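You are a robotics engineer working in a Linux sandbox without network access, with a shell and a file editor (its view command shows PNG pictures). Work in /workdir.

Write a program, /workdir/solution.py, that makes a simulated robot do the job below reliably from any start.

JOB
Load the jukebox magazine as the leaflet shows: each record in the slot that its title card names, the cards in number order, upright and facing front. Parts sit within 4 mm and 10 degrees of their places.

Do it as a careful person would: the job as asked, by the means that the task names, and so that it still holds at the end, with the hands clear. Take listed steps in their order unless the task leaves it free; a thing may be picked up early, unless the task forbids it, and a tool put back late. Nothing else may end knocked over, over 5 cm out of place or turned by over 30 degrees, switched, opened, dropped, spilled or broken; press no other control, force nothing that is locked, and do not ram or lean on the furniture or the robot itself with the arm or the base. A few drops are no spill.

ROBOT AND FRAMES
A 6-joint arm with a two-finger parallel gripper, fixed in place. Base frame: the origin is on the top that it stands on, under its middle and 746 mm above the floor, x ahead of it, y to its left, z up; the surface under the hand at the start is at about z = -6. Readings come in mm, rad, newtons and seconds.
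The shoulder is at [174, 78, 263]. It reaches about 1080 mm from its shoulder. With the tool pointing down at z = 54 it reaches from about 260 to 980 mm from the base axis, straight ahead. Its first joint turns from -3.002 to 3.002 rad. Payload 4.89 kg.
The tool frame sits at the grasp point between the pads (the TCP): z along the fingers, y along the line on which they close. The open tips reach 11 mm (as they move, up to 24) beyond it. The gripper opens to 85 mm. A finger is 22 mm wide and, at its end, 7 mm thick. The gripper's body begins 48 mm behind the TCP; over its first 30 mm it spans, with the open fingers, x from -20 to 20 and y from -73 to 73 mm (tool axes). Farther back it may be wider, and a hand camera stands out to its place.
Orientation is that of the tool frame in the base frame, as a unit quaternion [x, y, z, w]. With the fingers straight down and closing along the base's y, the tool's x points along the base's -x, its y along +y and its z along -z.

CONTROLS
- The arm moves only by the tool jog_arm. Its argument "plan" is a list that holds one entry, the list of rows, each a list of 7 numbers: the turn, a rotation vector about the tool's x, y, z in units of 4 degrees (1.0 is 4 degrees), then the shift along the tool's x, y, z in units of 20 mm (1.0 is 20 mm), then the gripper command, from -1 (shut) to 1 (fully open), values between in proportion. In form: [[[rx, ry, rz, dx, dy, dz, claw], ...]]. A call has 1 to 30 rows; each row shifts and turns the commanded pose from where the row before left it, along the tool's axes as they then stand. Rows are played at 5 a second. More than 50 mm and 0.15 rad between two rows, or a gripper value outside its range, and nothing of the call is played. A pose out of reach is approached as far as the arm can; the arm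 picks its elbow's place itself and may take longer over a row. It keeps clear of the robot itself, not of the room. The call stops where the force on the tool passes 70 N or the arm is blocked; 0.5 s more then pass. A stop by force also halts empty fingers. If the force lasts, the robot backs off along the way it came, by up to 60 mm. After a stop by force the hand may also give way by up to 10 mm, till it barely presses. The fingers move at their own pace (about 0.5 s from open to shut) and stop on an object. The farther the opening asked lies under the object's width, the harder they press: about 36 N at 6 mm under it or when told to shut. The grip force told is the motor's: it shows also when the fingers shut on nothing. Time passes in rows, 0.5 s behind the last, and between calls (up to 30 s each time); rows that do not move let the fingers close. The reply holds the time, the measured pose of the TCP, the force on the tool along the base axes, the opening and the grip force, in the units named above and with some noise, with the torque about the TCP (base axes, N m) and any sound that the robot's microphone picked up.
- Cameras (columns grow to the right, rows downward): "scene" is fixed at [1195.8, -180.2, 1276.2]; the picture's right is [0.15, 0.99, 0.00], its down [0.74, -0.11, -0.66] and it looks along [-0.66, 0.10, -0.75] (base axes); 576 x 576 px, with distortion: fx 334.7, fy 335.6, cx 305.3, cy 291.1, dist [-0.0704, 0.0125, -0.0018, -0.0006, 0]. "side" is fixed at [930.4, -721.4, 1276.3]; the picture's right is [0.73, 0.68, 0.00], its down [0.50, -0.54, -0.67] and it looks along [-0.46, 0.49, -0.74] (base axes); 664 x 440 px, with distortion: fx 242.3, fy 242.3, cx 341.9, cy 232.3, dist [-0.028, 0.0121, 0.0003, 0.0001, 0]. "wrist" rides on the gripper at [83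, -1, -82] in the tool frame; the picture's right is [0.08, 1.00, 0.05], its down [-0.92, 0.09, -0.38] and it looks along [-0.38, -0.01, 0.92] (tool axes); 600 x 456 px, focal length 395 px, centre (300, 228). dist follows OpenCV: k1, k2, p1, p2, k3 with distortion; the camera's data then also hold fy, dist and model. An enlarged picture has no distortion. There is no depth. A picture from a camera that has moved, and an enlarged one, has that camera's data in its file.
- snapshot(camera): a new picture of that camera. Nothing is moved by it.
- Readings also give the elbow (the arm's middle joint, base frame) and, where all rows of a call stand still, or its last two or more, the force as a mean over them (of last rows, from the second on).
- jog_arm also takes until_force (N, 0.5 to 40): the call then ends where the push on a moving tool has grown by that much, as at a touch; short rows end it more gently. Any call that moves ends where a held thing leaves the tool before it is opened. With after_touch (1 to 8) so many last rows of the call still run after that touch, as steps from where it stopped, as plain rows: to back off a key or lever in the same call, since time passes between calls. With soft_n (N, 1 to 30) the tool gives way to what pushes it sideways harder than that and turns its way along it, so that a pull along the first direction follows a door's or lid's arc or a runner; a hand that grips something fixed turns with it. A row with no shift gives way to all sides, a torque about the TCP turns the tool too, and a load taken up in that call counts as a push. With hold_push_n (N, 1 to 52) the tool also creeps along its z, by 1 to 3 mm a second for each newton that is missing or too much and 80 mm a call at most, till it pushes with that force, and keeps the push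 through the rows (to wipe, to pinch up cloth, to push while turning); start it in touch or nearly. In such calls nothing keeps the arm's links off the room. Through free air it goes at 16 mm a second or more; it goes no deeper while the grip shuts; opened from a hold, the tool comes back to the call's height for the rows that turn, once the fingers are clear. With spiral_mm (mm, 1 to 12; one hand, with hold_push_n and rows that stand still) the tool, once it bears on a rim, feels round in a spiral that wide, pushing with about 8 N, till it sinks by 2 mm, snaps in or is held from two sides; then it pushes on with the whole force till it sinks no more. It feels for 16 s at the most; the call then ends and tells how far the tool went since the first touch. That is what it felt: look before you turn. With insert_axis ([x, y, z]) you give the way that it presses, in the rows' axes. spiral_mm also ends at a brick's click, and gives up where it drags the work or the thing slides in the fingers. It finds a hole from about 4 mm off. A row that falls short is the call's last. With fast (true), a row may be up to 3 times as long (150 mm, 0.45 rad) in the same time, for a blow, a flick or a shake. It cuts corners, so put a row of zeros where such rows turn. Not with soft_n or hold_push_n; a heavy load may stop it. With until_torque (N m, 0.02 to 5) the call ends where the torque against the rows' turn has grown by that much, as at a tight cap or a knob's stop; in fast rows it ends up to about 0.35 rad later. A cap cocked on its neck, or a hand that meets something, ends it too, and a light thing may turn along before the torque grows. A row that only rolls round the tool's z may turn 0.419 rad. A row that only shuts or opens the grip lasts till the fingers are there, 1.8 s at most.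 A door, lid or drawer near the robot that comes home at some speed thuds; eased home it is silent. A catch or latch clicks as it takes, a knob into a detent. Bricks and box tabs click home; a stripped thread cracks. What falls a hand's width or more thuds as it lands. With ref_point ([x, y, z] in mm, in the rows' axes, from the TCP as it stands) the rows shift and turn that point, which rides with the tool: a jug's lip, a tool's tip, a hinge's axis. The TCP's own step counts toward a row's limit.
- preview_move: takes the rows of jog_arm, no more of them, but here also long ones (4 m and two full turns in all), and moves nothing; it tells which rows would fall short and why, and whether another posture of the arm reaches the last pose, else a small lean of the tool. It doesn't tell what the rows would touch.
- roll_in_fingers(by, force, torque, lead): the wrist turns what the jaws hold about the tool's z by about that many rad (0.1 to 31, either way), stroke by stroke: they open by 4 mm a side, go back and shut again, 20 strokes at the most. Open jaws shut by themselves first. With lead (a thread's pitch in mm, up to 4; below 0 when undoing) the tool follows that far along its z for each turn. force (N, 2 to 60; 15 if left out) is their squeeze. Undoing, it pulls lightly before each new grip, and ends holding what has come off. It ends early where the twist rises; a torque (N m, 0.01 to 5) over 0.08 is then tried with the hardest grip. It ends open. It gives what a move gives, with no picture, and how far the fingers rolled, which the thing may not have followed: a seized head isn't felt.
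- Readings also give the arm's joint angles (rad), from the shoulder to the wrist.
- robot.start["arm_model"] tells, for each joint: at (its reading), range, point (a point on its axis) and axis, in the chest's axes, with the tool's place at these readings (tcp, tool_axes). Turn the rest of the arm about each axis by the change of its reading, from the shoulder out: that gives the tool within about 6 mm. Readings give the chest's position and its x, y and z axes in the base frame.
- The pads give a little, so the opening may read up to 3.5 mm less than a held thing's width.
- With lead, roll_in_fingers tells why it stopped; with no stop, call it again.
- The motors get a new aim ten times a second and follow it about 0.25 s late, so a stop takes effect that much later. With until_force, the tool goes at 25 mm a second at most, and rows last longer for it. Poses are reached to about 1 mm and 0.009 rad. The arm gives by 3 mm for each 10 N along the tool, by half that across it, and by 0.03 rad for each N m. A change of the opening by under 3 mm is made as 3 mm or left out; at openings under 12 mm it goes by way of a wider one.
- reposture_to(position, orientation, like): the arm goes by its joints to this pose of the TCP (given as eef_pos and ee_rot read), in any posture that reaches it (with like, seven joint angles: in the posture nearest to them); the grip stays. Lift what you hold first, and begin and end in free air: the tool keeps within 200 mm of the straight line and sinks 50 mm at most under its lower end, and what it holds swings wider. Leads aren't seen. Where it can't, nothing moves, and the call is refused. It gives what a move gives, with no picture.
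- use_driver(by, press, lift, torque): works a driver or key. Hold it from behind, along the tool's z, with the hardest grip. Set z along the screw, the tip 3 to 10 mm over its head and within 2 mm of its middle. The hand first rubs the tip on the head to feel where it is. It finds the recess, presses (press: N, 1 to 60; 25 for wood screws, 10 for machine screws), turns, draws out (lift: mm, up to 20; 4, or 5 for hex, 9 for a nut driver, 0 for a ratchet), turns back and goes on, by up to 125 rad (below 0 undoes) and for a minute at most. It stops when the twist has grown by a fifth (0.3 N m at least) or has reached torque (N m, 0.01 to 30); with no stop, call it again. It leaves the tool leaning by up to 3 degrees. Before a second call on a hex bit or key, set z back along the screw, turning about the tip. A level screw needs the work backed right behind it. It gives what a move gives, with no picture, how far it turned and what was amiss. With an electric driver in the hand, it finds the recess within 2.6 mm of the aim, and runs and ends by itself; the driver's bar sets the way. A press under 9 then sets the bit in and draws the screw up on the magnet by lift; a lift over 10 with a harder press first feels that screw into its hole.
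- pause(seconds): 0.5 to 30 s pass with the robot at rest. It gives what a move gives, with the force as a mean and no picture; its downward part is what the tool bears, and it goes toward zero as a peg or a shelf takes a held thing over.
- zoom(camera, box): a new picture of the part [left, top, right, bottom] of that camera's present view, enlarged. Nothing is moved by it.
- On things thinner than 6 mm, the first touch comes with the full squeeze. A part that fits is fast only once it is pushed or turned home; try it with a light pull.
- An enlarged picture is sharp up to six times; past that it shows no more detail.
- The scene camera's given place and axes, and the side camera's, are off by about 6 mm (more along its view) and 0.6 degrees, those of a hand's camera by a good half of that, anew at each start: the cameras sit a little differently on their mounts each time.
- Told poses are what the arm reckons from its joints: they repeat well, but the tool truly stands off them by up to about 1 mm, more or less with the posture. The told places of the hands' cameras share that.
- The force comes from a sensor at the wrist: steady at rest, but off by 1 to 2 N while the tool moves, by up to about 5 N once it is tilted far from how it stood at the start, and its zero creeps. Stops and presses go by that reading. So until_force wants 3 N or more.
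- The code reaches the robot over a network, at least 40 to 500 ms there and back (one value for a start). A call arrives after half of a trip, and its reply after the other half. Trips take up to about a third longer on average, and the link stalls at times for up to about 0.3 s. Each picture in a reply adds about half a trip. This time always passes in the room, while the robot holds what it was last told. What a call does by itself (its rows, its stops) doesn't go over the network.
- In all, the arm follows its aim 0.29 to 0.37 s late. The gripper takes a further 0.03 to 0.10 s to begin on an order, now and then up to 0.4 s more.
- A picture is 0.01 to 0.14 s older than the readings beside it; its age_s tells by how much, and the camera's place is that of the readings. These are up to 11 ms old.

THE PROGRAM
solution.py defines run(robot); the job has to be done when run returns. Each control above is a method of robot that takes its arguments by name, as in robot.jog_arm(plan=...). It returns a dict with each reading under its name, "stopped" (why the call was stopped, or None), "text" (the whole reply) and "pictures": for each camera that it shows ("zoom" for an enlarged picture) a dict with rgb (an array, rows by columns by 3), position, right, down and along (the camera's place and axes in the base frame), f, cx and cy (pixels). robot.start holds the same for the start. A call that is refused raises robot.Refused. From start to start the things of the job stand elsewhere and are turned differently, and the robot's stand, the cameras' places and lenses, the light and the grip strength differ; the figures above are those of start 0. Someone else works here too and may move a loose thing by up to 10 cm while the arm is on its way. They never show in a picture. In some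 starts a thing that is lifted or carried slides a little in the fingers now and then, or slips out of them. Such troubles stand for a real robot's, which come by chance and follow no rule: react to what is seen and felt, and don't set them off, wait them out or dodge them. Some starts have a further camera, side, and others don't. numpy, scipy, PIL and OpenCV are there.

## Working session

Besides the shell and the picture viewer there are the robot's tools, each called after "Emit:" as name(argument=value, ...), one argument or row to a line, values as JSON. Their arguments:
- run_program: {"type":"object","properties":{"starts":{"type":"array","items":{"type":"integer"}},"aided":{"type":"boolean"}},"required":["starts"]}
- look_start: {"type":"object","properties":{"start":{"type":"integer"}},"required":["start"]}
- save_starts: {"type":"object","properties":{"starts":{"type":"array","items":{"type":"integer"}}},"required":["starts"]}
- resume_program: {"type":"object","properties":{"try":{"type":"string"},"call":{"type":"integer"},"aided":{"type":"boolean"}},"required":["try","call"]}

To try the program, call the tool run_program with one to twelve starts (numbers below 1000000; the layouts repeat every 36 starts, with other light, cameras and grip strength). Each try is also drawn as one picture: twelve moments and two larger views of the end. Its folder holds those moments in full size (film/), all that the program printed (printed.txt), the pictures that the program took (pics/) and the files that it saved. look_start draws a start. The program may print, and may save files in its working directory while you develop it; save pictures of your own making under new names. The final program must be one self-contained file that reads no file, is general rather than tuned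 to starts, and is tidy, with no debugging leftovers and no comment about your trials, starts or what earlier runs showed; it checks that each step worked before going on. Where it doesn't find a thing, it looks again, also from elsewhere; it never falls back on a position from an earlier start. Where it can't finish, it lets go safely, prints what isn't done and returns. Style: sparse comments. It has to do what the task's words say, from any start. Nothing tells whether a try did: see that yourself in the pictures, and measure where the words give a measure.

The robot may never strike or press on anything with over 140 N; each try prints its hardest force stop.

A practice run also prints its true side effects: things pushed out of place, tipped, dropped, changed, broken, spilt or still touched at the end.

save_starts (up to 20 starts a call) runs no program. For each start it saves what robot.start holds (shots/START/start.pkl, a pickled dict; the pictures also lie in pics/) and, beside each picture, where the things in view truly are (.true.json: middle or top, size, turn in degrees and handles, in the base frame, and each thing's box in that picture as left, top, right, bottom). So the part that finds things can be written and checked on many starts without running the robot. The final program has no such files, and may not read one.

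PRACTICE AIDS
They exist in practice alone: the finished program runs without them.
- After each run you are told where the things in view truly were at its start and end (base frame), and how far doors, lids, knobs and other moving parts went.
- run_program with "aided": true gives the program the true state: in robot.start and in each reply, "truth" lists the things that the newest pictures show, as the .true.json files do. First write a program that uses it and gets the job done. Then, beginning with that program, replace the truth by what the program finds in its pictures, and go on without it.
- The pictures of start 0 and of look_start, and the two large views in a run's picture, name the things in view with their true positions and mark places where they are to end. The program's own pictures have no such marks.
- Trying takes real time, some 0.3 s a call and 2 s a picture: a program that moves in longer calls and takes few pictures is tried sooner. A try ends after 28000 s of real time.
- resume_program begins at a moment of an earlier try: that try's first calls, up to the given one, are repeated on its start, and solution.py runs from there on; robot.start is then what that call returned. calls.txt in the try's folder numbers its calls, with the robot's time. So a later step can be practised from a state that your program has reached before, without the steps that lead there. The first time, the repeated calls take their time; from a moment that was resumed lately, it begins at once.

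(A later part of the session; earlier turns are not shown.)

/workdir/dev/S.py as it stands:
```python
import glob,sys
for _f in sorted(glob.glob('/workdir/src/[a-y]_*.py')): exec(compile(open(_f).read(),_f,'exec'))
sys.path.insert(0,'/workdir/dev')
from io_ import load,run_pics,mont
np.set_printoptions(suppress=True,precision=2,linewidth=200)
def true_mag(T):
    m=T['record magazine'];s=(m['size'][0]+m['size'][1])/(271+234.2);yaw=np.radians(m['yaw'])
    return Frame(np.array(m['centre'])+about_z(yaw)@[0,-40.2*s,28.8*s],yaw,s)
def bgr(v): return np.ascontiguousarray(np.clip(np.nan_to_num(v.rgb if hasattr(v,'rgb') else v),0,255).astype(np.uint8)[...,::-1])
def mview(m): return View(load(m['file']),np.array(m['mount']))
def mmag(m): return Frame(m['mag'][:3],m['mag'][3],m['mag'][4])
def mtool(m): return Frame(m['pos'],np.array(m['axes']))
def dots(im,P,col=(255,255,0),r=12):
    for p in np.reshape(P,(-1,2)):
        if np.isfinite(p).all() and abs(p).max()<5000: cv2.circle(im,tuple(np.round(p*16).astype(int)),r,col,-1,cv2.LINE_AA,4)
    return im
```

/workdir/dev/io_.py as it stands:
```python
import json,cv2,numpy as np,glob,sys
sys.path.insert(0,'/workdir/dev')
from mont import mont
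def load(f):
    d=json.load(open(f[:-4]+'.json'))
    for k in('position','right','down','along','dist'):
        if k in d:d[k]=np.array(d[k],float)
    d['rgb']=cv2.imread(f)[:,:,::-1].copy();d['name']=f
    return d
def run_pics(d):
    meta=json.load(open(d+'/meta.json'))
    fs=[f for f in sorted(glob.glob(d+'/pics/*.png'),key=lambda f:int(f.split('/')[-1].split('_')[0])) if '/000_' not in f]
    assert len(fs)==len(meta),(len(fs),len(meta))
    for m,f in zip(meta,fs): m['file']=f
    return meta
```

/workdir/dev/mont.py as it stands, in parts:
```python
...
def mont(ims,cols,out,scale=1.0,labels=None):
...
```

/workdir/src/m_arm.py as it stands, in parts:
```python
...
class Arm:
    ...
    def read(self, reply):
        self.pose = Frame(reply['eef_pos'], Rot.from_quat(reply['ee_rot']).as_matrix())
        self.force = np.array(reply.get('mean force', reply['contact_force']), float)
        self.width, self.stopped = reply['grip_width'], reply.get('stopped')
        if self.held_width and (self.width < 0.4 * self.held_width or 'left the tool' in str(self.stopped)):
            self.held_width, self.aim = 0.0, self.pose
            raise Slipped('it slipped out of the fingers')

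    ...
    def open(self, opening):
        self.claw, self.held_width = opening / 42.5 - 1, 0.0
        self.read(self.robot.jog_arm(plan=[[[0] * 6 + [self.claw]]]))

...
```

Emit:
run_program(
  starts=[2,8,11,18,1,4,6,7,9,10,12,14],
  aided=true,
)

```text
start 2: the program ran to its end; ended at 513 s after 317 calls; force stops 0; side effects: none; picture: runs/015_start2/film.png
truly, at the start (base frame, mm): red record middle [287.0, -821.0, 103.0], turned 90.0 degrees; red title card middle [294.0, -332.0, 23.0], turned 90.0 degrees; yellow record middle [416.0, -855.0, 103.0], turned 90.0 degrees; yellow title card middle [412.0, -222.0, 23.0], turned 90.0 degrees; green record middle [201.0, -799.0, 103.0], turned 90.0 degrees; green title card middle [353.0, -333.0, 23.0], turned 90.0 degrees; blue record middle [330.0, -832.0, 103.0], turned 90.0 degrees; blue title card middle [295.0, -221.0, 23.0], turned 90.0 degrees; orange record middle [245.0, -810.0, 103.0], turned 90.0 degrees; orange title card middle [353.0, -221.0, 23.0], turned 90.0 degrees; purple record middle [372.0, -843.0, 103.0], turned 90.0 degrees; purple title card middle [412.0, -333.0, 23.0], turned 90.0 degrees; record magazine middle [314.0, -554.0, 29.0], turned 83.0 degrees
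truly, at the end (base frame, mm): red record middle [252.0, -663.0, 103.0], turned -7.0 degrees; red title card middle [372.0, -655.0, 51.0], turned 83.0 degrees; yellow record middle [416.0, -855.0, 103.0], turned 90.0 degrees; yellow title card middle [383.0, -563.0, 51.0], turned 83.0 degrees; green record middle [261.0, -587.0, 103.0], turned -7.0 degrees; green title card middle [395.0, -469.0, 51.0], turned 83.0 degrees; blue record middle [267.0, -536.0, 103.0], turned -7.0 degrees; blue title card middle [417.0, -661.0, 25.0], turned 83.0 degrees; orange record middle [273.0, -485.0, 103.0], turned -7.0 degrees; orange title card middle [445.0, -660.0, 0.0], turned 84.0 degrees; purple record middle [279.0, -433.0, 103.0], turned -7.0 degrees; purple title card middle [437.0, -473.0, 25.0], turned 83.0 degrees; record magazine middle [314.0, -554.0, 29.0], turned 83.0 degrees

start 8: the program ran to its end; ended at 674 s after 367 calls; force stops 0; side effects: none; picture: runs/015_start8/film.png
truly, at the start (base frame, mm): red record middle [809.0, 156.0, 88.0], turned 176.0 degrees; red title card middle [313.0, 193.0, 19.0], turned 176.0 degrees; yellow record middle [843.0, 265.0, 88.0], turned 176.0 degrees; yellow title card middle [223.0, 301.0, 19.0], turned 176.0 degrees; green record middle [786.0, 83.0, 88.0], turned 176.0 degrees; green title card middle [316.0, 244.0, 19.0], turned 176.0 degrees; blue record middle [820.0, 192.0, 88.0], turned 176.0 degrees; blue title card middle [217.0, 199.0, 19.0], turned 176.0 degrees; orange record middle [797.0, 119.0, 88.0], turned 176.0 degrees; orange title card middle [220.0, 250.0, 19.0], turned 176.0 degrees; purple record middle [832.0, 228.0, 88.0], turned 176.0 degrees; purple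 title card middle [319.0, 295.0, 19.0], turned 176.0 degrees; magazine leaflet middle [571.0, -129.0, 128.0], turned 171.0 degrees
truly, at the end (base frame, mm): red record middle [635.0, 146.0, 88.0], turned 78.0 degrees; red title card middle [640.0, 251.0, 43.0], turned 168.0 degrees; yellow record middle [596.0, 154.0, 88.0], turned 78.0 degrees; yellow title card middle [561.0, 267.0, 43.0], turned 168.0 degrees; green record middle [572.0, 159.0, 88.0], turned 78.0 degrees; green title card middle [480.0, 284.0, 43.0], turned 168.0 degrees; blue record middle [528.0, 168.0, 88.0], turned 78.0 degrees; blue title card middle [278.0, 404.0, -5.0], turned 178.0 degrees; orange record middle [485.0, 177.0, 88.0], turned 78.0 degrees; orange title card middle [567.0, 303.0, 21.0], turned 168.0 degrees; purple record middle [441.0, 186.0, 88.0], turned 78.0 degrees; purple title card middle [488.0, 323.0, 21.0], turned 168.0 degrees; record magazine middle [548.0, 207.0, 24.0], turned 168.0 degrees

start 11: the program ran to its end; ended at 614 s after 360 calls; force stops 0; side effects: none; picture: runs/015_start11/film.png
truly, at the start (base frame, mm): red record middle [348.0, -759.0, 105.0], turned 96.0 degrees; red title card middle [298.0, -272.0, 26.0], turned 96.0 degrees; yellow record middle [480.0, -777.0, 105.0], turned 96.0 degrees; yellow title card middle [402.0, -149.0, 26.0], turned 96.0 degrees; green record middle [261.0, -747.0, 105.0], turned 96.0 degrees; green title card middle [356.0, -266.0, 26.0], turned 96.0 degrees; blue record middle [393.0, -765.0, 105.0], turned 96.0 degrees; blue title card middle [286.0, -162.0, 26.0], turned 96.0 degrees; orange record middle [304.0, -753.0, 105.0], turned 96.0 degrees; orange title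 card middle [344.0, -156.0, 26.0], turned 96.0 degrees; purple record middle [436.0, -771.0, 105.0], turned 96.0 degrees; purple title card middle [415.0, -260.0, 26.0], turned 96.0 degrees; record magazine middle [351.0, -490.0, 31.0], turned 87.0 degrees
truly, at the end (base frame, mm): red record middle [349.0, -759.0, 105.0], turned 97.0 degrees; red title card middle [417.0, -586.0, 53.0], turned 87.0 degrees; yellow record middle [299.0, -551.0, 105.0], turned -3.0 degrees; yellow title card middle [421.0, -494.0, 53.0], turned 87.0 degrees; green record middle [300.0, -526.0, 105.0], turned -3.0 degrees; green title card middle [426.0, -400.0, 53.0], turned 88.0 degrees; blue record middle [303.0, -475.0, 105.0], turned -3.0 degrees; blue title card middle [286.0, -161.0, 26.0], turned 96.0 degrees; orange record middle [305.0, -424.0, 105.0], turned -3.0 degrees; orange title card middle [463.0, -495.0, 28.0], turned 87.0 degrees; purple record middle [307.0, -373.0, 105.0], turned -3.0 degrees; purple title card middle [576.0, -187.0, -1.0], turned 97.0 degrees

start 18: the program ran to its end; ended at 546 s after 310 calls; force stops 0; side effects: none; picture: runs/015_start18/film.png
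truly, at the start (base frame, mm): red record middle [775.0, -243.0, 91.0], turned 140.0 degrees; red title card middle [400.0, 79.0, 18.0], turned 140.0 degrees; yellow record middle [873.0, -172.0, 91.0], turned 140.0 degrees; yellow title card middle [391.0, 226.0, 18.0], turned 140.0 degrees; green record middle [710.0, -291.0, 91.0], turned 140.0 degrees; green title card middle [434.0, 120.0, 18.0], turned 140.0 degrees; blue record middle [808.0, -220.0, 91.0], turned 140.0 degrees; blue title card middle [322.0, 144.0, 18.0], turned 140.0 degrees; orange record middle [742.0, -268.0, 91.0], turned 140.0 degrees; orange title card middle [357.0, 185.0, 18.0], turned 140.0 degrees; purple record middle [840.0, -197.0, 91.0], turned 140.0 degrees; purple title card middle [469.0, 161.0, 18.0], turned 140.0 degrees; record magazine middle [595.0, -48.0, 23.0], turned 114.0 degrees
truly, at the end (base frame, mm): red record middle [597.0, -163.0, 91.0], turned 24.0 degrees; red title card middle [687.0, -100.0, 43.0], turned 114.0 degrees; yellow record middle [578.0, -119.0, 91.0], turned 24.0 degrees; yellow title card middle [398.0, 220.0, 24.0], turned 140.0 degrees; green record middle [569.0, -98.0, 90.0], turned 24.0 degrees; green title card middle [619.0, 56.0, 43.0], turned 114.0 degrees; blue record middle [550.0, -57.0, 90.0], turned 24.0 degrees; blue title card middle [325.0, 146.0, 18.0], turned 140.0 degrees; orange record middle [531.0, -15.0, 90.0], turned 24.0 degrees; orange title card middle [690.0, -6.0, 20.0], turned 114.0 degrees; purple record middle [512.0, 29.0, 91.0], turned 24.0 degrees; purple title card middle [655.0, 71.0, 20.0], turned 114.0 degrees; record magazine middle [595.0, -48.0, 23.0], turned 114.0 degrees

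start 1: the program ran to its end; ended at 525 s after 327 calls; force stops 0; side effects: none; picture: runs/015_start1/film.png
truly, at the start (base frame, mm): red record middle [742.0, -210.0, 98.0], turned 141.0 degrees; red title card middle [362.0, 104.0, 24.0], turned 141.0 degrees; yellow record middle [841.0, -136.0, 98.0], turned 141.0 degrees; yellow title card middle [351.0, 255.0, 24.0], turned 141.0 degrees; green record middle [675.0, -261.0, 98.0], turned 141.0 degrees; green title card middle [397.0, 147.0, 24.0], turned 141.0 degrees; blue record middle [775.0, -186.0, 98.0], turned 141.0 degrees; blue title card middle [281.0, 170.0, 24.0], turned 141.0 degrees; orange record middle [708.0, -236.0, 98.0], turned 141.0 degrees; orange title card middle [316.0, 212.0, 24.0], turned 141.0 degrees; purple record middle [807.0, -161.0, 98.0], turned 141.0 degrees; purple title card middle [431.0, 189.0, 24.0], turned 141.0 degrees; magazine leaflet middle [403.0, -312.0, 139.0], turned 136.0 degrees; record magazine middle [551.0, -17.0, 29.0], turned 139.0 degrees
truly, at the end (base frame, mm): red record middle [603.0, -122.0, 98.0], turned 49.0 degrees; red title card middle [660.0, -24.0, 50.0], turned 140.0 degrees; yellow record middle [567.0, -91.0, 98.0], turned 49.0 degrees; yellow title card middle [593.0, 32.0, 50.0], turned 139.0 degrees; green record middle [549.0, -76.0, 98.0], turned 49.0 degrees; green title card middle [527.0, 91.0, 50.0], turned 139.0 degrees; blue record middle [512.0, -44.0, 98.0], turned 49.0 degrees; blue title card middle [687.0, 6.0, 26.0], turned 140.0 degrees; orange record middle [476.0, -13.0, 98.0], turned 49.0 degrees; orange title card middle [622.0, 66.0, 26.0], turned 139.0 degrees; purple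 record middle [439.0, 18.0, 98.0], turned 49.0 degrees; purple title card middle [554.0, 121.0, 26.0], turned 139.0 degrees; record magazine middle [551.0, -17.0, 29.0], turned 139.0 degrees

start 4: the program ran to its end; ended at 601 s after 344 calls; force stops 0; side effects: none; picture: runs/015_start4/film.png
truly, at the start (base frame, mm): red record middle [736.0, -356.0, 93.0], turned 133.0 degrees; red title card middle [401.0, 6.0, 19.0], turned 133.0 degrees; yellow record middle [845.0, -294.0, 93.0], turned 133.0 degrees; yellow title card middle [409.0, 157.0, 19.0], turned 133.0 degrees; green record middle [664.0, -396.0, 93.0], turned 133.0 degrees; green title card middle [441.0, 44.0, 19.0], turned 133.0 degrees; blue record middle [772.0, -335.0, 93.0], turned 133.0 degrees; blue title card middle [330.0, 82.0, 19.0], turned 133.0 degrees; orange record middle [700.0, -376.0, 93.0], turned 133.0 degrees; orange title card middle [370.0, 120.0, 19.0], turned 133.0 degrees; purple record middle [808.0, -315.0, 93.0], turned 133.0 degrees; purple title card middle [481.0, 82.0, 19.0], turned 133.0 degrees; record magazine middle [576.0, -135.0, 24.0], turned 127.0 degrees; magazine leaflet middle [433.0, -356.0, 120.0], turned 135.0 degrees
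truly, at the end (base frame, mm): red record middle [735.0, -356.0, 93.0], turned 134.0 degrees; red title card middle [680.0, -165.0, 45.0], turned 127.0 degrees; yellow record middle [576.0, -211.0, 93.0], turned 37.0 degrees; yellow title card middle [629.0, -96.0, 45.0], turned 128.0 degrees; green record middle [561.0, -191.0, 93.0], turned 37.0 degrees; green title card middle [697.0, -10.0, -6.0], turned 63.0 degrees; blue record middle [531.0, -152.0, 93.0], turned 37.0 degrees; blue title card middle [713.0, -141.0, 21.0], turned 127.0 degrees; orange record middle [503.0, -115.0, 93.0], turned 37.0 degrees; orange title card middle [659.0, -72.0, 21.0], turned 127.0 degrees; purple record middle [474.0, -77.0, 93.0], turned 38.0 degrees; purple title card middle [606.0, -1.0, 21.0], turned 127.0 degrees; record magazine middle [576.0, -135.0, 24.0], turned 127.0 degrees

start 6: the program ran to its end; ended at 598 s after 346 calls; force stops 0; side effects: none; picture: runs/015_start6/film.png
truly, at the start (base frame, mm): red record middle [677.0, -314.0, 103.0], turned 130.0 degrees; red title card middle [366.0, 65.0, 25.0], turned 130.0 degrees; yellow record middle [794.0, -257.0, 103.0], turned 130.0 degrees; yellow title card middle [384.0, 223.0, 25.0], turned 130.0 degrees; green record middle [600.0, -351.0, 103.0], turned 130.0 degrees; green title card middle [410.0, 102.0, 25.0], turned 130.0 degrees; blue record middle [716.0, -294.0, 103.0], turned 130.0 degrees; blue title card middle [296.0, 149.0, 25.0], turned 130.0 degrees; orange record middle [638.0, -332.0, 103.0], turned 130.0 degrees; orange title card middle [340.0, 186.0, 25.0], turned 130.0 degrees; purple record middle [755.0, -275.0, 103.0], turned 130.0 degrees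; purple title card middle [454.0, 139.0, 25.0], turned 130.0 degrees; record magazine middle [525.0, -89.0, 30.0], turned 130.0 degrees; magazine leaflet middle [340.0, -270.0, 124.0], turned 127.0 degrees
truly, at the end (base frame, mm): red record middle [561.0, -208.0, 103.0], turned 40.0 degrees; red title card middle [636.0, -115.0, 52.0], turned 130.0 degrees; yellow record middle [530.0, -170.0, 103.0], turned 40.0 degrees; yellow title card middle [579.0, -45.0, 52.0], turned 130.0 degrees; green record middle [512.0, -148.0, 103.0], turned 40.0 degrees; green title card middle [519.0, 27.0, 52.0], turned 130.0 degrees; blue record middle [480.0, -111.0, 103.0], turned 40.0 degrees; blue title card middle [669.0, -88.0, 27.0], turned 130.0 degrees; orange record middle [447.0, -70.0, 103.0], turned 40.0 degrees; orange title card middle [611.0, -17.0, 27.0], turned 130.0 degrees; purple record middle [417.0, -35.0, 103.0], turned 40.0 degrees; purple title card middle [512.0, 255.0, -1.0], turned 127.0 degrees

start 7: the program ran to its end; ended at 707 s after 374 calls; force stops 0; side effects: none; picture: runs/015_start7/film.png
truly, at the start (base frame, mm): red record middle [782.0, -378.0, 100.0], turned 133.0 degrees; red title card middle [450.0, -13.0, 26.0], turned 133.0 degrees; yellow record middle [891.0, -317.0, 100.0], turned 133.0 degrees; yellow title card middle [460.0, 138.0, 26.0], turned 133.0 degrees; green record middle [711.0, -417.0, 100.0], turned 133.0 degrees; green title card middle [491.0, 25.0, 26.0], turned 133.0 degrees; blue record middle [819.0, -357.0, 100.0], turned 133.0 degrees; blue title card middle [380.0, 63.0, 26.0], turned 133.0 degrees; orange record middle [747.0, -397.0, 100.0], turned 133.0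 degrees; orange title card middle [420.0, 101.0, 26.0], turned 133.0 degrees; purple record middle [855.0, -337.0, 100.0], turned 133.0 degrees; purple title card middle [531.0, 62.0, 26.0], turned 133.0 degrees; magazine leaflet middle [359.0, -322.0, 131.0], turned 126.0 degrees; record magazine middle [613.0, -158.0, 31.0], turned 119.0 degrees
truly, at the end (base frame, mm): red record middle [626.0, -276.0, 100.0], turned 28.0 degrees; red title card middle [712.0, -203.0, 52.0], turned 119.0 degrees; yellow record middle [602.0, -232.0, 100.0], turned 29.0 degrees; yellow title card middle [461.0, 138.0, 26.0], turned 133.0 degrees; green record middle [591.0, -212.0, 100.0], turned 29.0 degrees; green title card middle [629.0, -50.0, 52.0], turned 119.0 degrees; blue record middle [567.0, -169.0, 100.0], turned 29.0 degrees; blue title card middle [747.0, -184.0, 28.0], turned 119.0 degrees; orange record middle [544.0, -128.0, 100.0], turned 29.0 degrees; orange title card middle [706.0, -106.0, 28.0], turned 119.0 degrees; purple record middle [521.0, -85.0, 100.0], turned 29.0 degrees; purple title card middle [578.0, 179.0, 1.0], turned 133.0 degrees

start 9: the program ran to its end; ended at 175 s after 90 calls; force stops 0; side effects: none; picture: runs/015_start9/film.png
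truly, at the start (base frame, mm): red record middle [791.0, -348.0, 94.0], turned 134.0 degrees; red title card middle [451.0, 12.0, 22.0], turned 134.0 degrees; yellow record middle [896.0, -287.0, 94.0], turned 134.0 degrees; yellow title card middle [458.0, 159.0, 22.0], turned 134.0 degrees; green record middle [721.0, -388.0, 94.0], turned 134.0 degrees; green title card middle [490.0, 49.0, 22.0], turned 134.0 degrees; blue record middle [826.0, -328.0, 94.0], turned 134.0 degrees; blue title card middle [381.0, 84.0, 22.0], turned 134.0 degrees; orange record middle [755.0, -369.0, 94.0], turned 134.0 degrees; orange title card middle [419.0, 122.0, 22.0], turned 134.0 degrees; purple record middle [860.0, -308.0, 94.0], turned 134.0 degrees; purple title card middle [528.0, 86.0, 22.0], turned 134.0 degrees
truly, at the end (base frame, mm): red record middle [791.0, -348.0, 94.0], turned 134.0 degrees; red title card middle [451.0, 12.0, 22.0], turned 134.0 degrees; yellow record middle [896.0, -287.0, 94.0], turned 134.0 degrees; yellow title card middle [458.0, 159.0, 22.0], turned 134.0 degrees; green record middle [721.0, -388.0, 94.0], turned 134.0 degrees; green title card middle [490.0, 49.0, 22.0], turned 134.0 degrees; blue record middle [826.0, -328.0, 94.0], turned 134.0 degrees; blue title card middle [381.0, 84.0, 22.0], turned 134.0 degrees; orange record middle [755.0, -369.0, 94.0], turned 134.0 degrees; orange title card middle [419.0, 122.0, 22.0], turned 134.0 degrees; purple record middle [860.0, -308.0, 94.0], turned 134.0 degrees; purple title card middle [528.0, 86.0, 22.0], turned 134.0 degrees

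start 10: the program ran to its end; ended at 561 s after 325 calls; force stops 0; side effects: none; picture: runs/015_start10/film.png
truly, at the start (base frame, mm): red record middle [351.0, -768.0, 102.0], turned -91.0 degrees; red title card middle [327.0, -264.0, 27.0], turned 89.0 degrees; yellow record middle [432.0, -790.0, 102.0], turned 89.0 degrees; yellow title card middle [440.0, -162.0, 27.0], turned 89.0 degrees; green record middle [232.0, -735.0, 102.0], turned 89.0 degrees; green title card middle [382.0, -266.0, 27.0], turned 89.0 degrees; blue record middle [311.0, -757.0, 102.0], turned -91.0 degrees; blue title card middle [329.0, -160.0, 27.0], turned 89.0 degrees; orange record middle [272.0, -746.0, 102.0], turned 89.0 degrees; orange title card middle [384.0, -161.0, 27.0], turned 89.0 degrees; purple record middle [391.0, -779.0, 102.0], turned 89.0 degrees; purple title card middle [437.0, -267.0, 27.0], turned 89.0 degrees; magazine leaflet middle [68.0, -466.0, 139.0], turned 80.0 degrees; record magazine middle [345.0, -479.0, 32.0], turned 93.0 degrees
truly, at the end (base frame, mm): red record middle [304.0, -591.0, 102.0], turned -177.0 degrees; red title card middle [416.0, -565.0, 53.0], turned 93.0 degrees; yellow record middle [302.0, -544.0, 102.0], turned 3.0 degrees; yellow title card middle [411.0, -477.0, 53.0], turned 93.0 degrees; green record middle [301.0, -517.0, 102.0], turned 3.0 degrees; green title card middle [406.0, -388.0, 53.0], turned 93.0 degrees; blue record middle [298.0, -472.0, 102.0], turned -177.0 degrees; blue title card middle [456.0, -563.0, 29.0], turned 93.0 degrees; orange record middle [296.0, -423.0, 102.0], turned 3.0 degrees; orange title card middle [452.0, -473.0, 29.0], turned 93.0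 degrees; purple record middle [293.0, -371.0, 102.0], turned 3.0 degrees; purple title card middle [448.0, -386.0, 29.0], turned 93.0 degrees; record magazine middle [345.0, -479.0, 32.0], turned 93.0 degrees; magazine leaflet middle [68.0, -466.0, 139.0], turned 80.0 degrees

start 12: the program ran to its end; ended at 543 s after 316 calls; force stops 0; side effects: none; picture: runs/015_start12/film.png
truly, at the start (base frame, mm): red record middle [369.0, -750.0, 109.0], turned 94.0 degrees; red title card middle [337.0, -262.0, 29.0], turned 94.0 degrees; yellow record middle [281.0, -735.0, 109.0], turned -86.0 degrees; yellow title card middle [447.0, -143.0, 29.0], turned 94.0 degrees; green record middle [499.0, -773.0, 109.0], turned -86.0 degrees; green title card middle [396.0, -258.0, 29.0], turned 94.0 degrees; blue record middle [412.0, -758.0, 109.0], turned 94.0 degrees; blue title card middle [329.0, -151.0, 29.0], turned 94.0 degrees; orange record middle [324.0, -742.0, 109.0], turned 94.0 degrees; orange title card middle [388.0, -147.0, 29.0], turned 94.0 degrees; purple record middle [456.0, -766.0, 109.0], turned 94.0 degrees; purple title card middle [455.0, -254.0, 29.0], turned 94.0 degrees; record magazine middle [366.0, -477.0, 34.0], turned 93.0 degrees
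truly, at the end (base frame, mm): red record middle [324.0, -593.0, 108.0], turned 3.0 degrees; red title card middle [443.0, -567.0, 57.0], turned 93.0 degrees; yellow record middle [321.0, -546.0, 109.0], turned -177.0 degrees; yellow title card middle [438.0, -474.0, 57.0], turned 93.0 degrees; green record middle [320.0, -518.0, 109.0], turned -177.0 degrees; green title card middle [432.0, -380.0, 57.0], turned 93.0 degrees; blue record middle [317.0, -469.0, 108.0], turned 3.0 degrees; blue title card middle [485.0, -565.0, 31.0], turned 93.0 degrees; orange record middle [314.0, -415.0, 109.0], turned 3.0 degrees; orange title card middle [480.0, -471.0, 31.0], turned 94.0 degrees; purple record middle [311.0, -366.0, 109.0], turned 3.0 degrees; purple title card middle [474.0, -377.0, 31.0], turned 93.0 degrees; record magazine middle [366.0, -477.0, 34.0], turned 93.0 degrees

start 14: the program ran to its end; ended at 580 s after 313 calls; force stops 0; side effects: none; picture: runs/015_start14/film.png
truly, at the start (base frame, mm): red record middle [738.0, -437.0, 102.0], turned 128.0 degrees; red title card middle [438.0, -50.0, 22.0], turned 128.0 degrees; yellow record middle [859.0, -382.0, 102.0], turned 128.0 degrees; yellow title card middle [463.0, 111.0, 22.0], turned 128.0 degrees; green record middle [657.0, -473.0, 102.0], turned 128.0 degrees; green title card middle [485.0, -14.0, 22.0], turned 128.0 degrees; blue record middle [778.0, -418.0, 102.0], turned 128.0 degrees; blue title card middle [369.0, 38.0, 22.0], turned 128.0 degrees; orange record middle [698.0, -454.0, 102.0], turned 128.0 degrees; orange title card middle [416.0, 74.0, 22.0], turned 128.0 degrees; purple record middle [818.0, -401.0, 102.0], turned 128.0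 degrees; purple title card middle [532.0, 23.0, 22.0], turned 128.0 degrees; record magazine middle [604.0, -205.0, 27.0], turned 120.0 degrees
truly, at the end (base frame, mm): red record middle [621.0, -331.0, 102.0], turned 30.0 degrees; red title card middle [714.0, -251.0, 50.0], turned 120.0 degrees; yellow record middle [595.0, -288.0, 102.0], turned 30.0 degrees; yellow title card middle [666.0, -170.0, 50.0], turned 120.0 degrees; green record middle [582.0, -266.0, 102.0], turned 30.0 degrees; green title card middle [618.0, -88.0, 50.0], turned 120.0 degrees; blue record middle [556.0, -221.0, 102.0], turned 30.0 degrees; blue title card middle [750.0, -229.0, 24.0], turned 120.0 degrees; orange record middle [529.0, -175.0, 102.0], turned 30.0 degrees; orange title card middle [703.0, -148.0, 24.0], turned 120.0 degrees; purple record middle [502.0, -129.0, 102.0], turned 30.0 degrees; purple title card middle [654.0, -67.0, 24.0], turned 120.0 degrees; record magazine middle [604.0, -205.0, 27.0], turned 120.0 degrees
```

```bash
cd /workdir; for d in runs/015_*; do echo == $d; grep -E "PRINT|LOST|hand at|CRASH|MOVED|NOT F|NOTE|Trouble|False sup|lowered False" $d/log.txt | grep -v "slipped out" | cut -c1-150; done
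```

```text
== runs/015_start1
 472.8 CHECK orange card False sup 0.50 [-0.2 -1.3 -0. ] [-5.6  0.1 -0. ] true [-0.1 -2.6  0.2] tilt 12 yaw -1
 472.8   hand at [  54.3 -106.8  181.6]
 490.9 LOST orange card at [ -0.1 -68.6 -31.3] home[-328.8  -79.1    2. ] tilt 12 yaw -1
== runs/015_start10
== runs/015_start11
  82.5   hand at [-223.9   36.6  245. ]
  93.2 NOTE out of reach, approached as far as the arm can: row 2 (row 2: joint 3 at its end (1 is at the shoulder); short by 10.0 mm and 0.017 rad)
  94.2 NOTE out of reach, approached as far as the arm can: row 1 (row 1: joint 3 at its end (1 is at the shoulder); short by 36.0 mm and 0.0 rad)
 102.4 LOST red record at [-250.6   32.1   40.7] home[-0.5 -0.1  2.5] tilt 90 yaw 9
 443.6   hand at [314.4  79.5  51.5]
 465.7 LOST blue card at [303.1 116.8 -33. ] home[ 1.5 -1.7  2.4] tilt 1 yaw 9
 544.9 PRINT purple card it had shifted in the fingers
 568.0 PRINT purple card it had shifted in the fingers
 590.7 PRINT purple card it had shifted in the fingers
 590.7   hand at [ 278.6 -138.3  -14.8]
 613.6 LOST purple card at [ 293.  -154.5  -58.1] home[  50.8 -157.5  -24.6] tilt 90 yaw 10
== runs/015_start12
== runs/015_start14
== runs/015_start18
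 371.2   hand at [331.1  63.6  52.1]
 393.0 LOST yellow card at [332.1 113.9 -27.3] home[-9.8  0.1  6.9] tilt 10 yaw 26
 445.8   hand at [302.8 172.   52.1]
 467.2 LOST blue card at [292.9 212.8 -33.4] home[-1.2 -3.1  0.4] tilt 11 yaw 26
== runs/015_start2
 117.4   hand at [-239.5  -83.8  207.2]
 122.6 NOTE out of reach, approached as far as the arm can: row 5 (row 5: joint 3 at its end (1 is at the shoulder); short by 7.0 mm and 0.105 rad)
 123.5 NOTE out of reach, approached as far as the arm can: row 1 (row 1: joint 3 at its end (1 is at the shoulder); short by 36.0 mm and 0.0 rad)
 127.2 NOTE out of reach, approached as far as the arm can: row 1 (row 1: joint 3 at its end (1 is at the shoulder); short by 18.0 mm and 0.105 rad)
 128.1 NOTE out of reach, approached as far as the arm can: row 1 (row 1: joint 3 at its end (1 is at the shoulder); short by 36.0 mm and 0.0 rad)
 130.4 NOTE out of reach, approached as far as the arm can: row 1 (row 1: joint 3 at its end (1 is at the shoulder); short by 7.0 mm and 0.087 rad)
 131.4 NOTE out of reach, approached as far as the arm can: row 1 (row 1: joint 3 at its end (1 is at the shoulder); short by 36.0 mm and 0.0 rad)
 133.9 NOTE out of reach, approached as far as the arm can: row 2 (row 2: joint 3 at its end (1 is at the shoulder); short by 11.0 mm and 0.087 rad)
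 134.9 NOTE out of reach, approached as far as the arm can: row 1 (row 1: joint 3 at its end (1 is at the shoulder); short by 36.0 mm and 0.0 rad)
 136.1 LOST yellow record at [-266.5  -86.5   40.4] home[-0.9 -0.2  1.2] tilt 90 yaw 7
 455.8   hand at [   9.6 -124.4   51.3]
 476.4 LOST orange card at [-83.7 -92.  -55.2] home[-407.9  -89.6  -21.3] tilt 80 yaw 1
== runs/015_start4
  89.8   hand at [-244.9   51.3  245.6]
 102.4 NOTE out of reach, approached as far as the arm can: row 4 (row 4: joint 3 at its end (1 is at the shoulder); short by 16.0 mm and 0.035 rad)
 103.5 NOTE out of reach, approached as far as the arm can: row 1 (row 1: joint 3 at its end (1 is at the shoulder); short by 36.0 mm and 0.0 rad)
 112.1 LOST red record at [-271.2   48.6   40.5] home[-0.   0.2  1.2] tilt 89 yaw 6
 415.6   hand at [  10.5 -124.3   51.5]
 437.9 LOST green card at [  25.1 -131.3  -58.2] home[-213.9 -149.1  -23.8] tilt 90 yaw -65
 478.7   lowered False [ 1.1 -0.4 13.5] inhand [-15.2   0.4  38.1] tilt 1
 492.9 PRINT blue card it had shifted in the fingers
== runs/015_start6
 532.2 PRINT purple card it had shifted in the fingers
 554.2 PRINT purple card it had shifted in the fingers
 576.1 PRINT purple card it had shifted in the fingers
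 576.1   hand at [ 250.8 -181.8  -14.7]
 597.6 LOST purple card at [ 260.  -159.   -57.8] home[  49.9 -112.9  -24.7] tilt 90 yaw -3
== runs/015_start7
 441.9   hand at [320.5 -16.3  52.2]
 465.4 LOST yellow card at [332.8  31.3 -33.3] home[ 0.  -0.5  0.5] tilt 1 yaw 14
 633.1 PRINT purple card it had shifted in the fingers
 657.7 PRINT purple card it had shifted in the fingers
 682.5 PRINT purple card it had shifted in the fingers
 682.5   hand at [ 306.  -114.8  -14.2]
 706.7 LOST purple card at [312.5 -91.  -58.3] home[  54.2 -114.3  -25.5] tilt 90 yaw 14
== runs/015_start8
 501.3 PRINT blue card it had shifted in the fingers
 526.5 PRINT blue card it had shifted in the fingers
 551.9 PRINT blue card it had shifted in the fingers
 551.9   hand at [ 307.9 -134.6  -15.6]
 575.9 LOST blue card at [ 327.  -108.7  -59.5] home[ -54.1 -224.1  -24.3] tilt 90 yaw 10
== runs/015_start9
  70.9 NOTE out of reach, approached as far as the arm can: row 7 (row 7: the arm would meet the robot's body; short by 40.0 mm and 0.07 rad)
  73.2 NOTE out of reach, approached as far as the arm can: row 8 (row 8: the arm would meet the robot's body; short by 16.0 mm and 0.0 rad)
  77.3 NOTE out of reach, approached as far as the arm can: row 1 (row 1: the arm would meet the robot's body; short by 41.0 mm and 0.087 rad)
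 164.4 NOTE out of reach, approached as far as the arm can: row 2 (row 2: the arm would meet the robot's body; short by 31.0 mm and 0.087 rad)
 167.2 NOTE out of reach, approached as far as the arm can: row 10 (row 10: the arm would meet the robot's body; short by 25.0 mm and 0.0 rad)
 175.2 CRASH Traceback (most recent call last):
    raise Trouble('the magazine was not found')
<run_path>.Trouble: the magazine was not found
```

```bash
cd /workdir && grep -h -E "held" runs/015_start{6,7,8,11,4}/log.txt | grep -v STOP| cut -c1-110; head -16 runs/015_start9/log.txt | cut -c1-120; grep -h -E "press" runs/015_*/log.txt | wc -l; grep -h "CHECK.*card" runs/015_*/log.txt | awk '{printf "%s/%s ", $7, $(NF-2)}'; python3 - <<'E'
exec(open('/workdir/dev/S.py').read())
ims=[];lab=[]
for d in (6,7,8,11,1,12):
    ms=[m for m in run_pics('runs/015_start%d'%d) if m['tag']=='insert_card']
    ms=[m for m in ms if m['part']==('blue card' if d==8 else 'purple card')][:2]
    for m in ms:
        ims.append(cv2.imread(m['file'])[130:400,200:400]);lab.append(str(d))
mont(ims,6,'dev/m1.png',1.0,lab)
ms=run_pics('runs/015_start9')
mont([cv2.imread(m['file']) for m in ms[:8]],4,'dev/m2.png',0.55,[m['tag'][-16:] for m in ms[:8]])
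E
```

```text
 328.9   held [ 0.4 -0.2] inhand [-14.2   0.   27.6] tilt 0 want [-14.3  -0.   26.5]
 366.0   held [-0.4  0.2] inhand [13.2 -0.6 26.9] tilt 0 want [14.  -0.  27.9]
 403.1   held [-1.2  0.4] inhand [13.7 -0.3 27.3] tilt 0 want [14.3 -0.  26.5]
 440.9   held [0.2 0. ] inhand [-13.9  -0.1  26.7] tilt 0 want [-14.3   0.   26.5]
 480.1   held [0.2 0.3] inhand [14.1 -0.2 28.4] tilt 0 want [14.   0.  27.9]
 518.4   held [-12.    1.4] inhand [14.6 -0.3 26.3] tilt 0 want [14.3 -0.  26.5]
 540.4   held [-12.    1.1] inhand [13.6 -0.4 26. ] tilt 0 want [14.3  0.  26.5]
 562.3   held [-12.    1.3] inhand [12.4 -0.5 26.9] tilt 0 want [14.3  0.  26.5]
 408.1   held [-0.2 -0.6] inhand [-13.2   0.8  24.6] tilt 0 want [-13.5   0.   25.6]
 487.9   held [-1.  -0.1] inhand [13.3  0.4 24.8] tilt 0 want [13.5 -0.  25.6]
 529.6   held [-0.8 -0.4] inhand [-13.    0.4  25.2] tilt 0 want [-13.5  -0.   25.6]
 576.1   held [ 0.2 -0.1] inhand [13.9  0.5 26.6] tilt 0 want [13.3  0.  26.9]
 618.2   held [-6.   0.8] inhand [17.8  0.4 31.3] tilt 0 want [13.5 -0.  25.6]
 642.2   held [-6.   0.6] inhand [16.5  0.5 25.2] tilt 0 want [13.5  0.  25.6]
 667.0   held [-6.6  0.4] inhand [15.9 -0.6 24.4] tilt 0 want [13.5 -0.  25.6]
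 359.0   held [1.4 1.3] inhand [-12.1   0.7  24.4] tilt 0 want [-12.5   0.   24.4]
 404.0   held [-0.2  1.6] inhand [10.5 -0.1 23.8] tilt 0 want [12.4 -0.  25.6]
 444.5   held [-0.4  1.9] inhand [10.9  0.  24.3] tilt 0 want [12.5 -0.  24.4]
 485.2   held [8.2 0.8] inhand [10.2 -0.3 29.3] tilt 0 want [10.8 -0.  30.3]
 510.6   held [6.8 0.9] inhand [ 9.7 -0.1 29.5] tilt 0 want [10.8 -0.  30.3]
 535.8   held [6.6 0.9] inhand [ 9.   0.3 28.9] tilt 0 want [10.8 -0.  30.3]
 598.0   held [1.2 1.5] inhand [12.8  0.6 24. ] tilt 0 want [12.4  0.  25.6]
 649.1   held [-1.2  1.9] inhand [11.3  0.5 23.8] tilt 0 want [12.5  0.  24.4]
 325.2   held [ 0.8 -0.2] inhand [-12.2  -0.5  24. ] tilt 0 want [-14.6   0.   26.9]
 364.9   held [-0.8 -0.6] inhand [13.6 -0.6 26.2] tilt 0 want [14.3  0.  28.3]
 411.6   held [-1.6 -0.2] inhand [14.8 -0.5 25.4] tilt 0 want [14.6  0.  26.9]
 487.2   held [-0.  -0.2] inhand [14.7 -0.2 24.8] tilt 0 want [14.3 -0.  28.3]
 530.6   held [-6.4 -0.4] inhand [14.6 -0.4 24.9] tilt 0 want [14.6 -0.  26.9]
 553.7   held [-8.  -0.7] inhand [14.3 -0.7 24.7] tilt 0 want [14.6 -0.  26.9]
 576.5   held [-7.2 -0.3] inhand [13.3 -0.8 24.5] tilt 0 want [14.6 -0.  26.9]
 339.6   held [-0.   0.3] inhand [-13.2   0.5  24. ] tilt 0 want [-13.6   0.   25.7]
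 378.7   held [-0.2  0.3] inhand [13.   0.7 26.3] tilt 0 want [13.4 -0.  27. ]
 460.1   held [3.  1.3] inhand [-14.5   0.3  38.7] tilt 0 want [-13.6   0.   25.7]
 502.0   held [-0.8  0.4] inhand [-13.2   0.8  25. ] tilt 0 want [-13.6   0.   25.7]
 542.9   held [-0.   0.4] inhand [13.5  1.3 26. ] tilt 0 want [13.4 -0.  27. ]
 582.3   held [-0.   0.5] inhand [14.6  0.3 26. ] tilt 0 want [13.6  0.  25.7]
   8.3 guess 0.80 [631.9 -86.   55. ]
  14.0   refit find_magazine 10 [-6.  -1.1] -1.11
  31.2   refit find_magazine 10 [2.8 0.1] 0.04
  37.4 guess 0.93 [641.5 -89.9  55. ]
  42.5   refit find_magazine 10 [3.9 2.2] -1.12
  59.7   refit find_magazine 10 [2.9 0.5] 0.05
  66.8 guess 0.46 [ 647.1 -112.3   55. ]
  70.9 NOTE out of reach, approached as far as the arm can: row 7 (row 7: the arm would meet the robot's body; short by 
  73.2 NOTE out of reach, approached as far as the arm can: row 8 (row 8: the arm would meet the robot's body; short by 
  74.3 guess 0.40 [ 399.7 -181.2   55. ]
  77.3 NOTE out of reach, approached as far as the arm can: row 1 (row 1: the arm would meet the robot's body; short by 
  83.6 guess 0.65 [651.  -80.7  55. ]
  89.1 guess 0.91 [636.4 -88.5  55. ]
  94.4   refit find_magazine 10 [-1.5 -0.3] 0.92
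 111.7   refit find_magazine 10 [3.1 0.4] 0.02
 118.8 guess 0.56 [223.1 377.6  55. ]
21
0.91/0 0.97/5 0.98/0 0.95/2 0.50/12 0.97/1 0.87/0 0.96/1 0.97/5 0.89/3 0.94/2 0.96/2 0.73/4 0.95/1 0.98/0 0.76/5 0.92/1 0.97/3 0.98/3 0.95/1 0.98/0 0.83/3 0.92/1 0.95/1 0.95/3 0.92/0 0.96/3 0.98/5 0.89/5 0.97/3 0.94/0 1.00/1 0.91/5 0.97/6 0.98/2 0.92/3 0.95/5 0.73/6 0.96/2 0.94/2 0.77/5 1.00/5 0.93/0 0.96/5 0.97/4 0.94/1 0.95/2 0.85/6 0.98/0 0.88/5 0.93/0 0.86/3 0.96/2 0.94/3 0.79/6 0.91/6 
```

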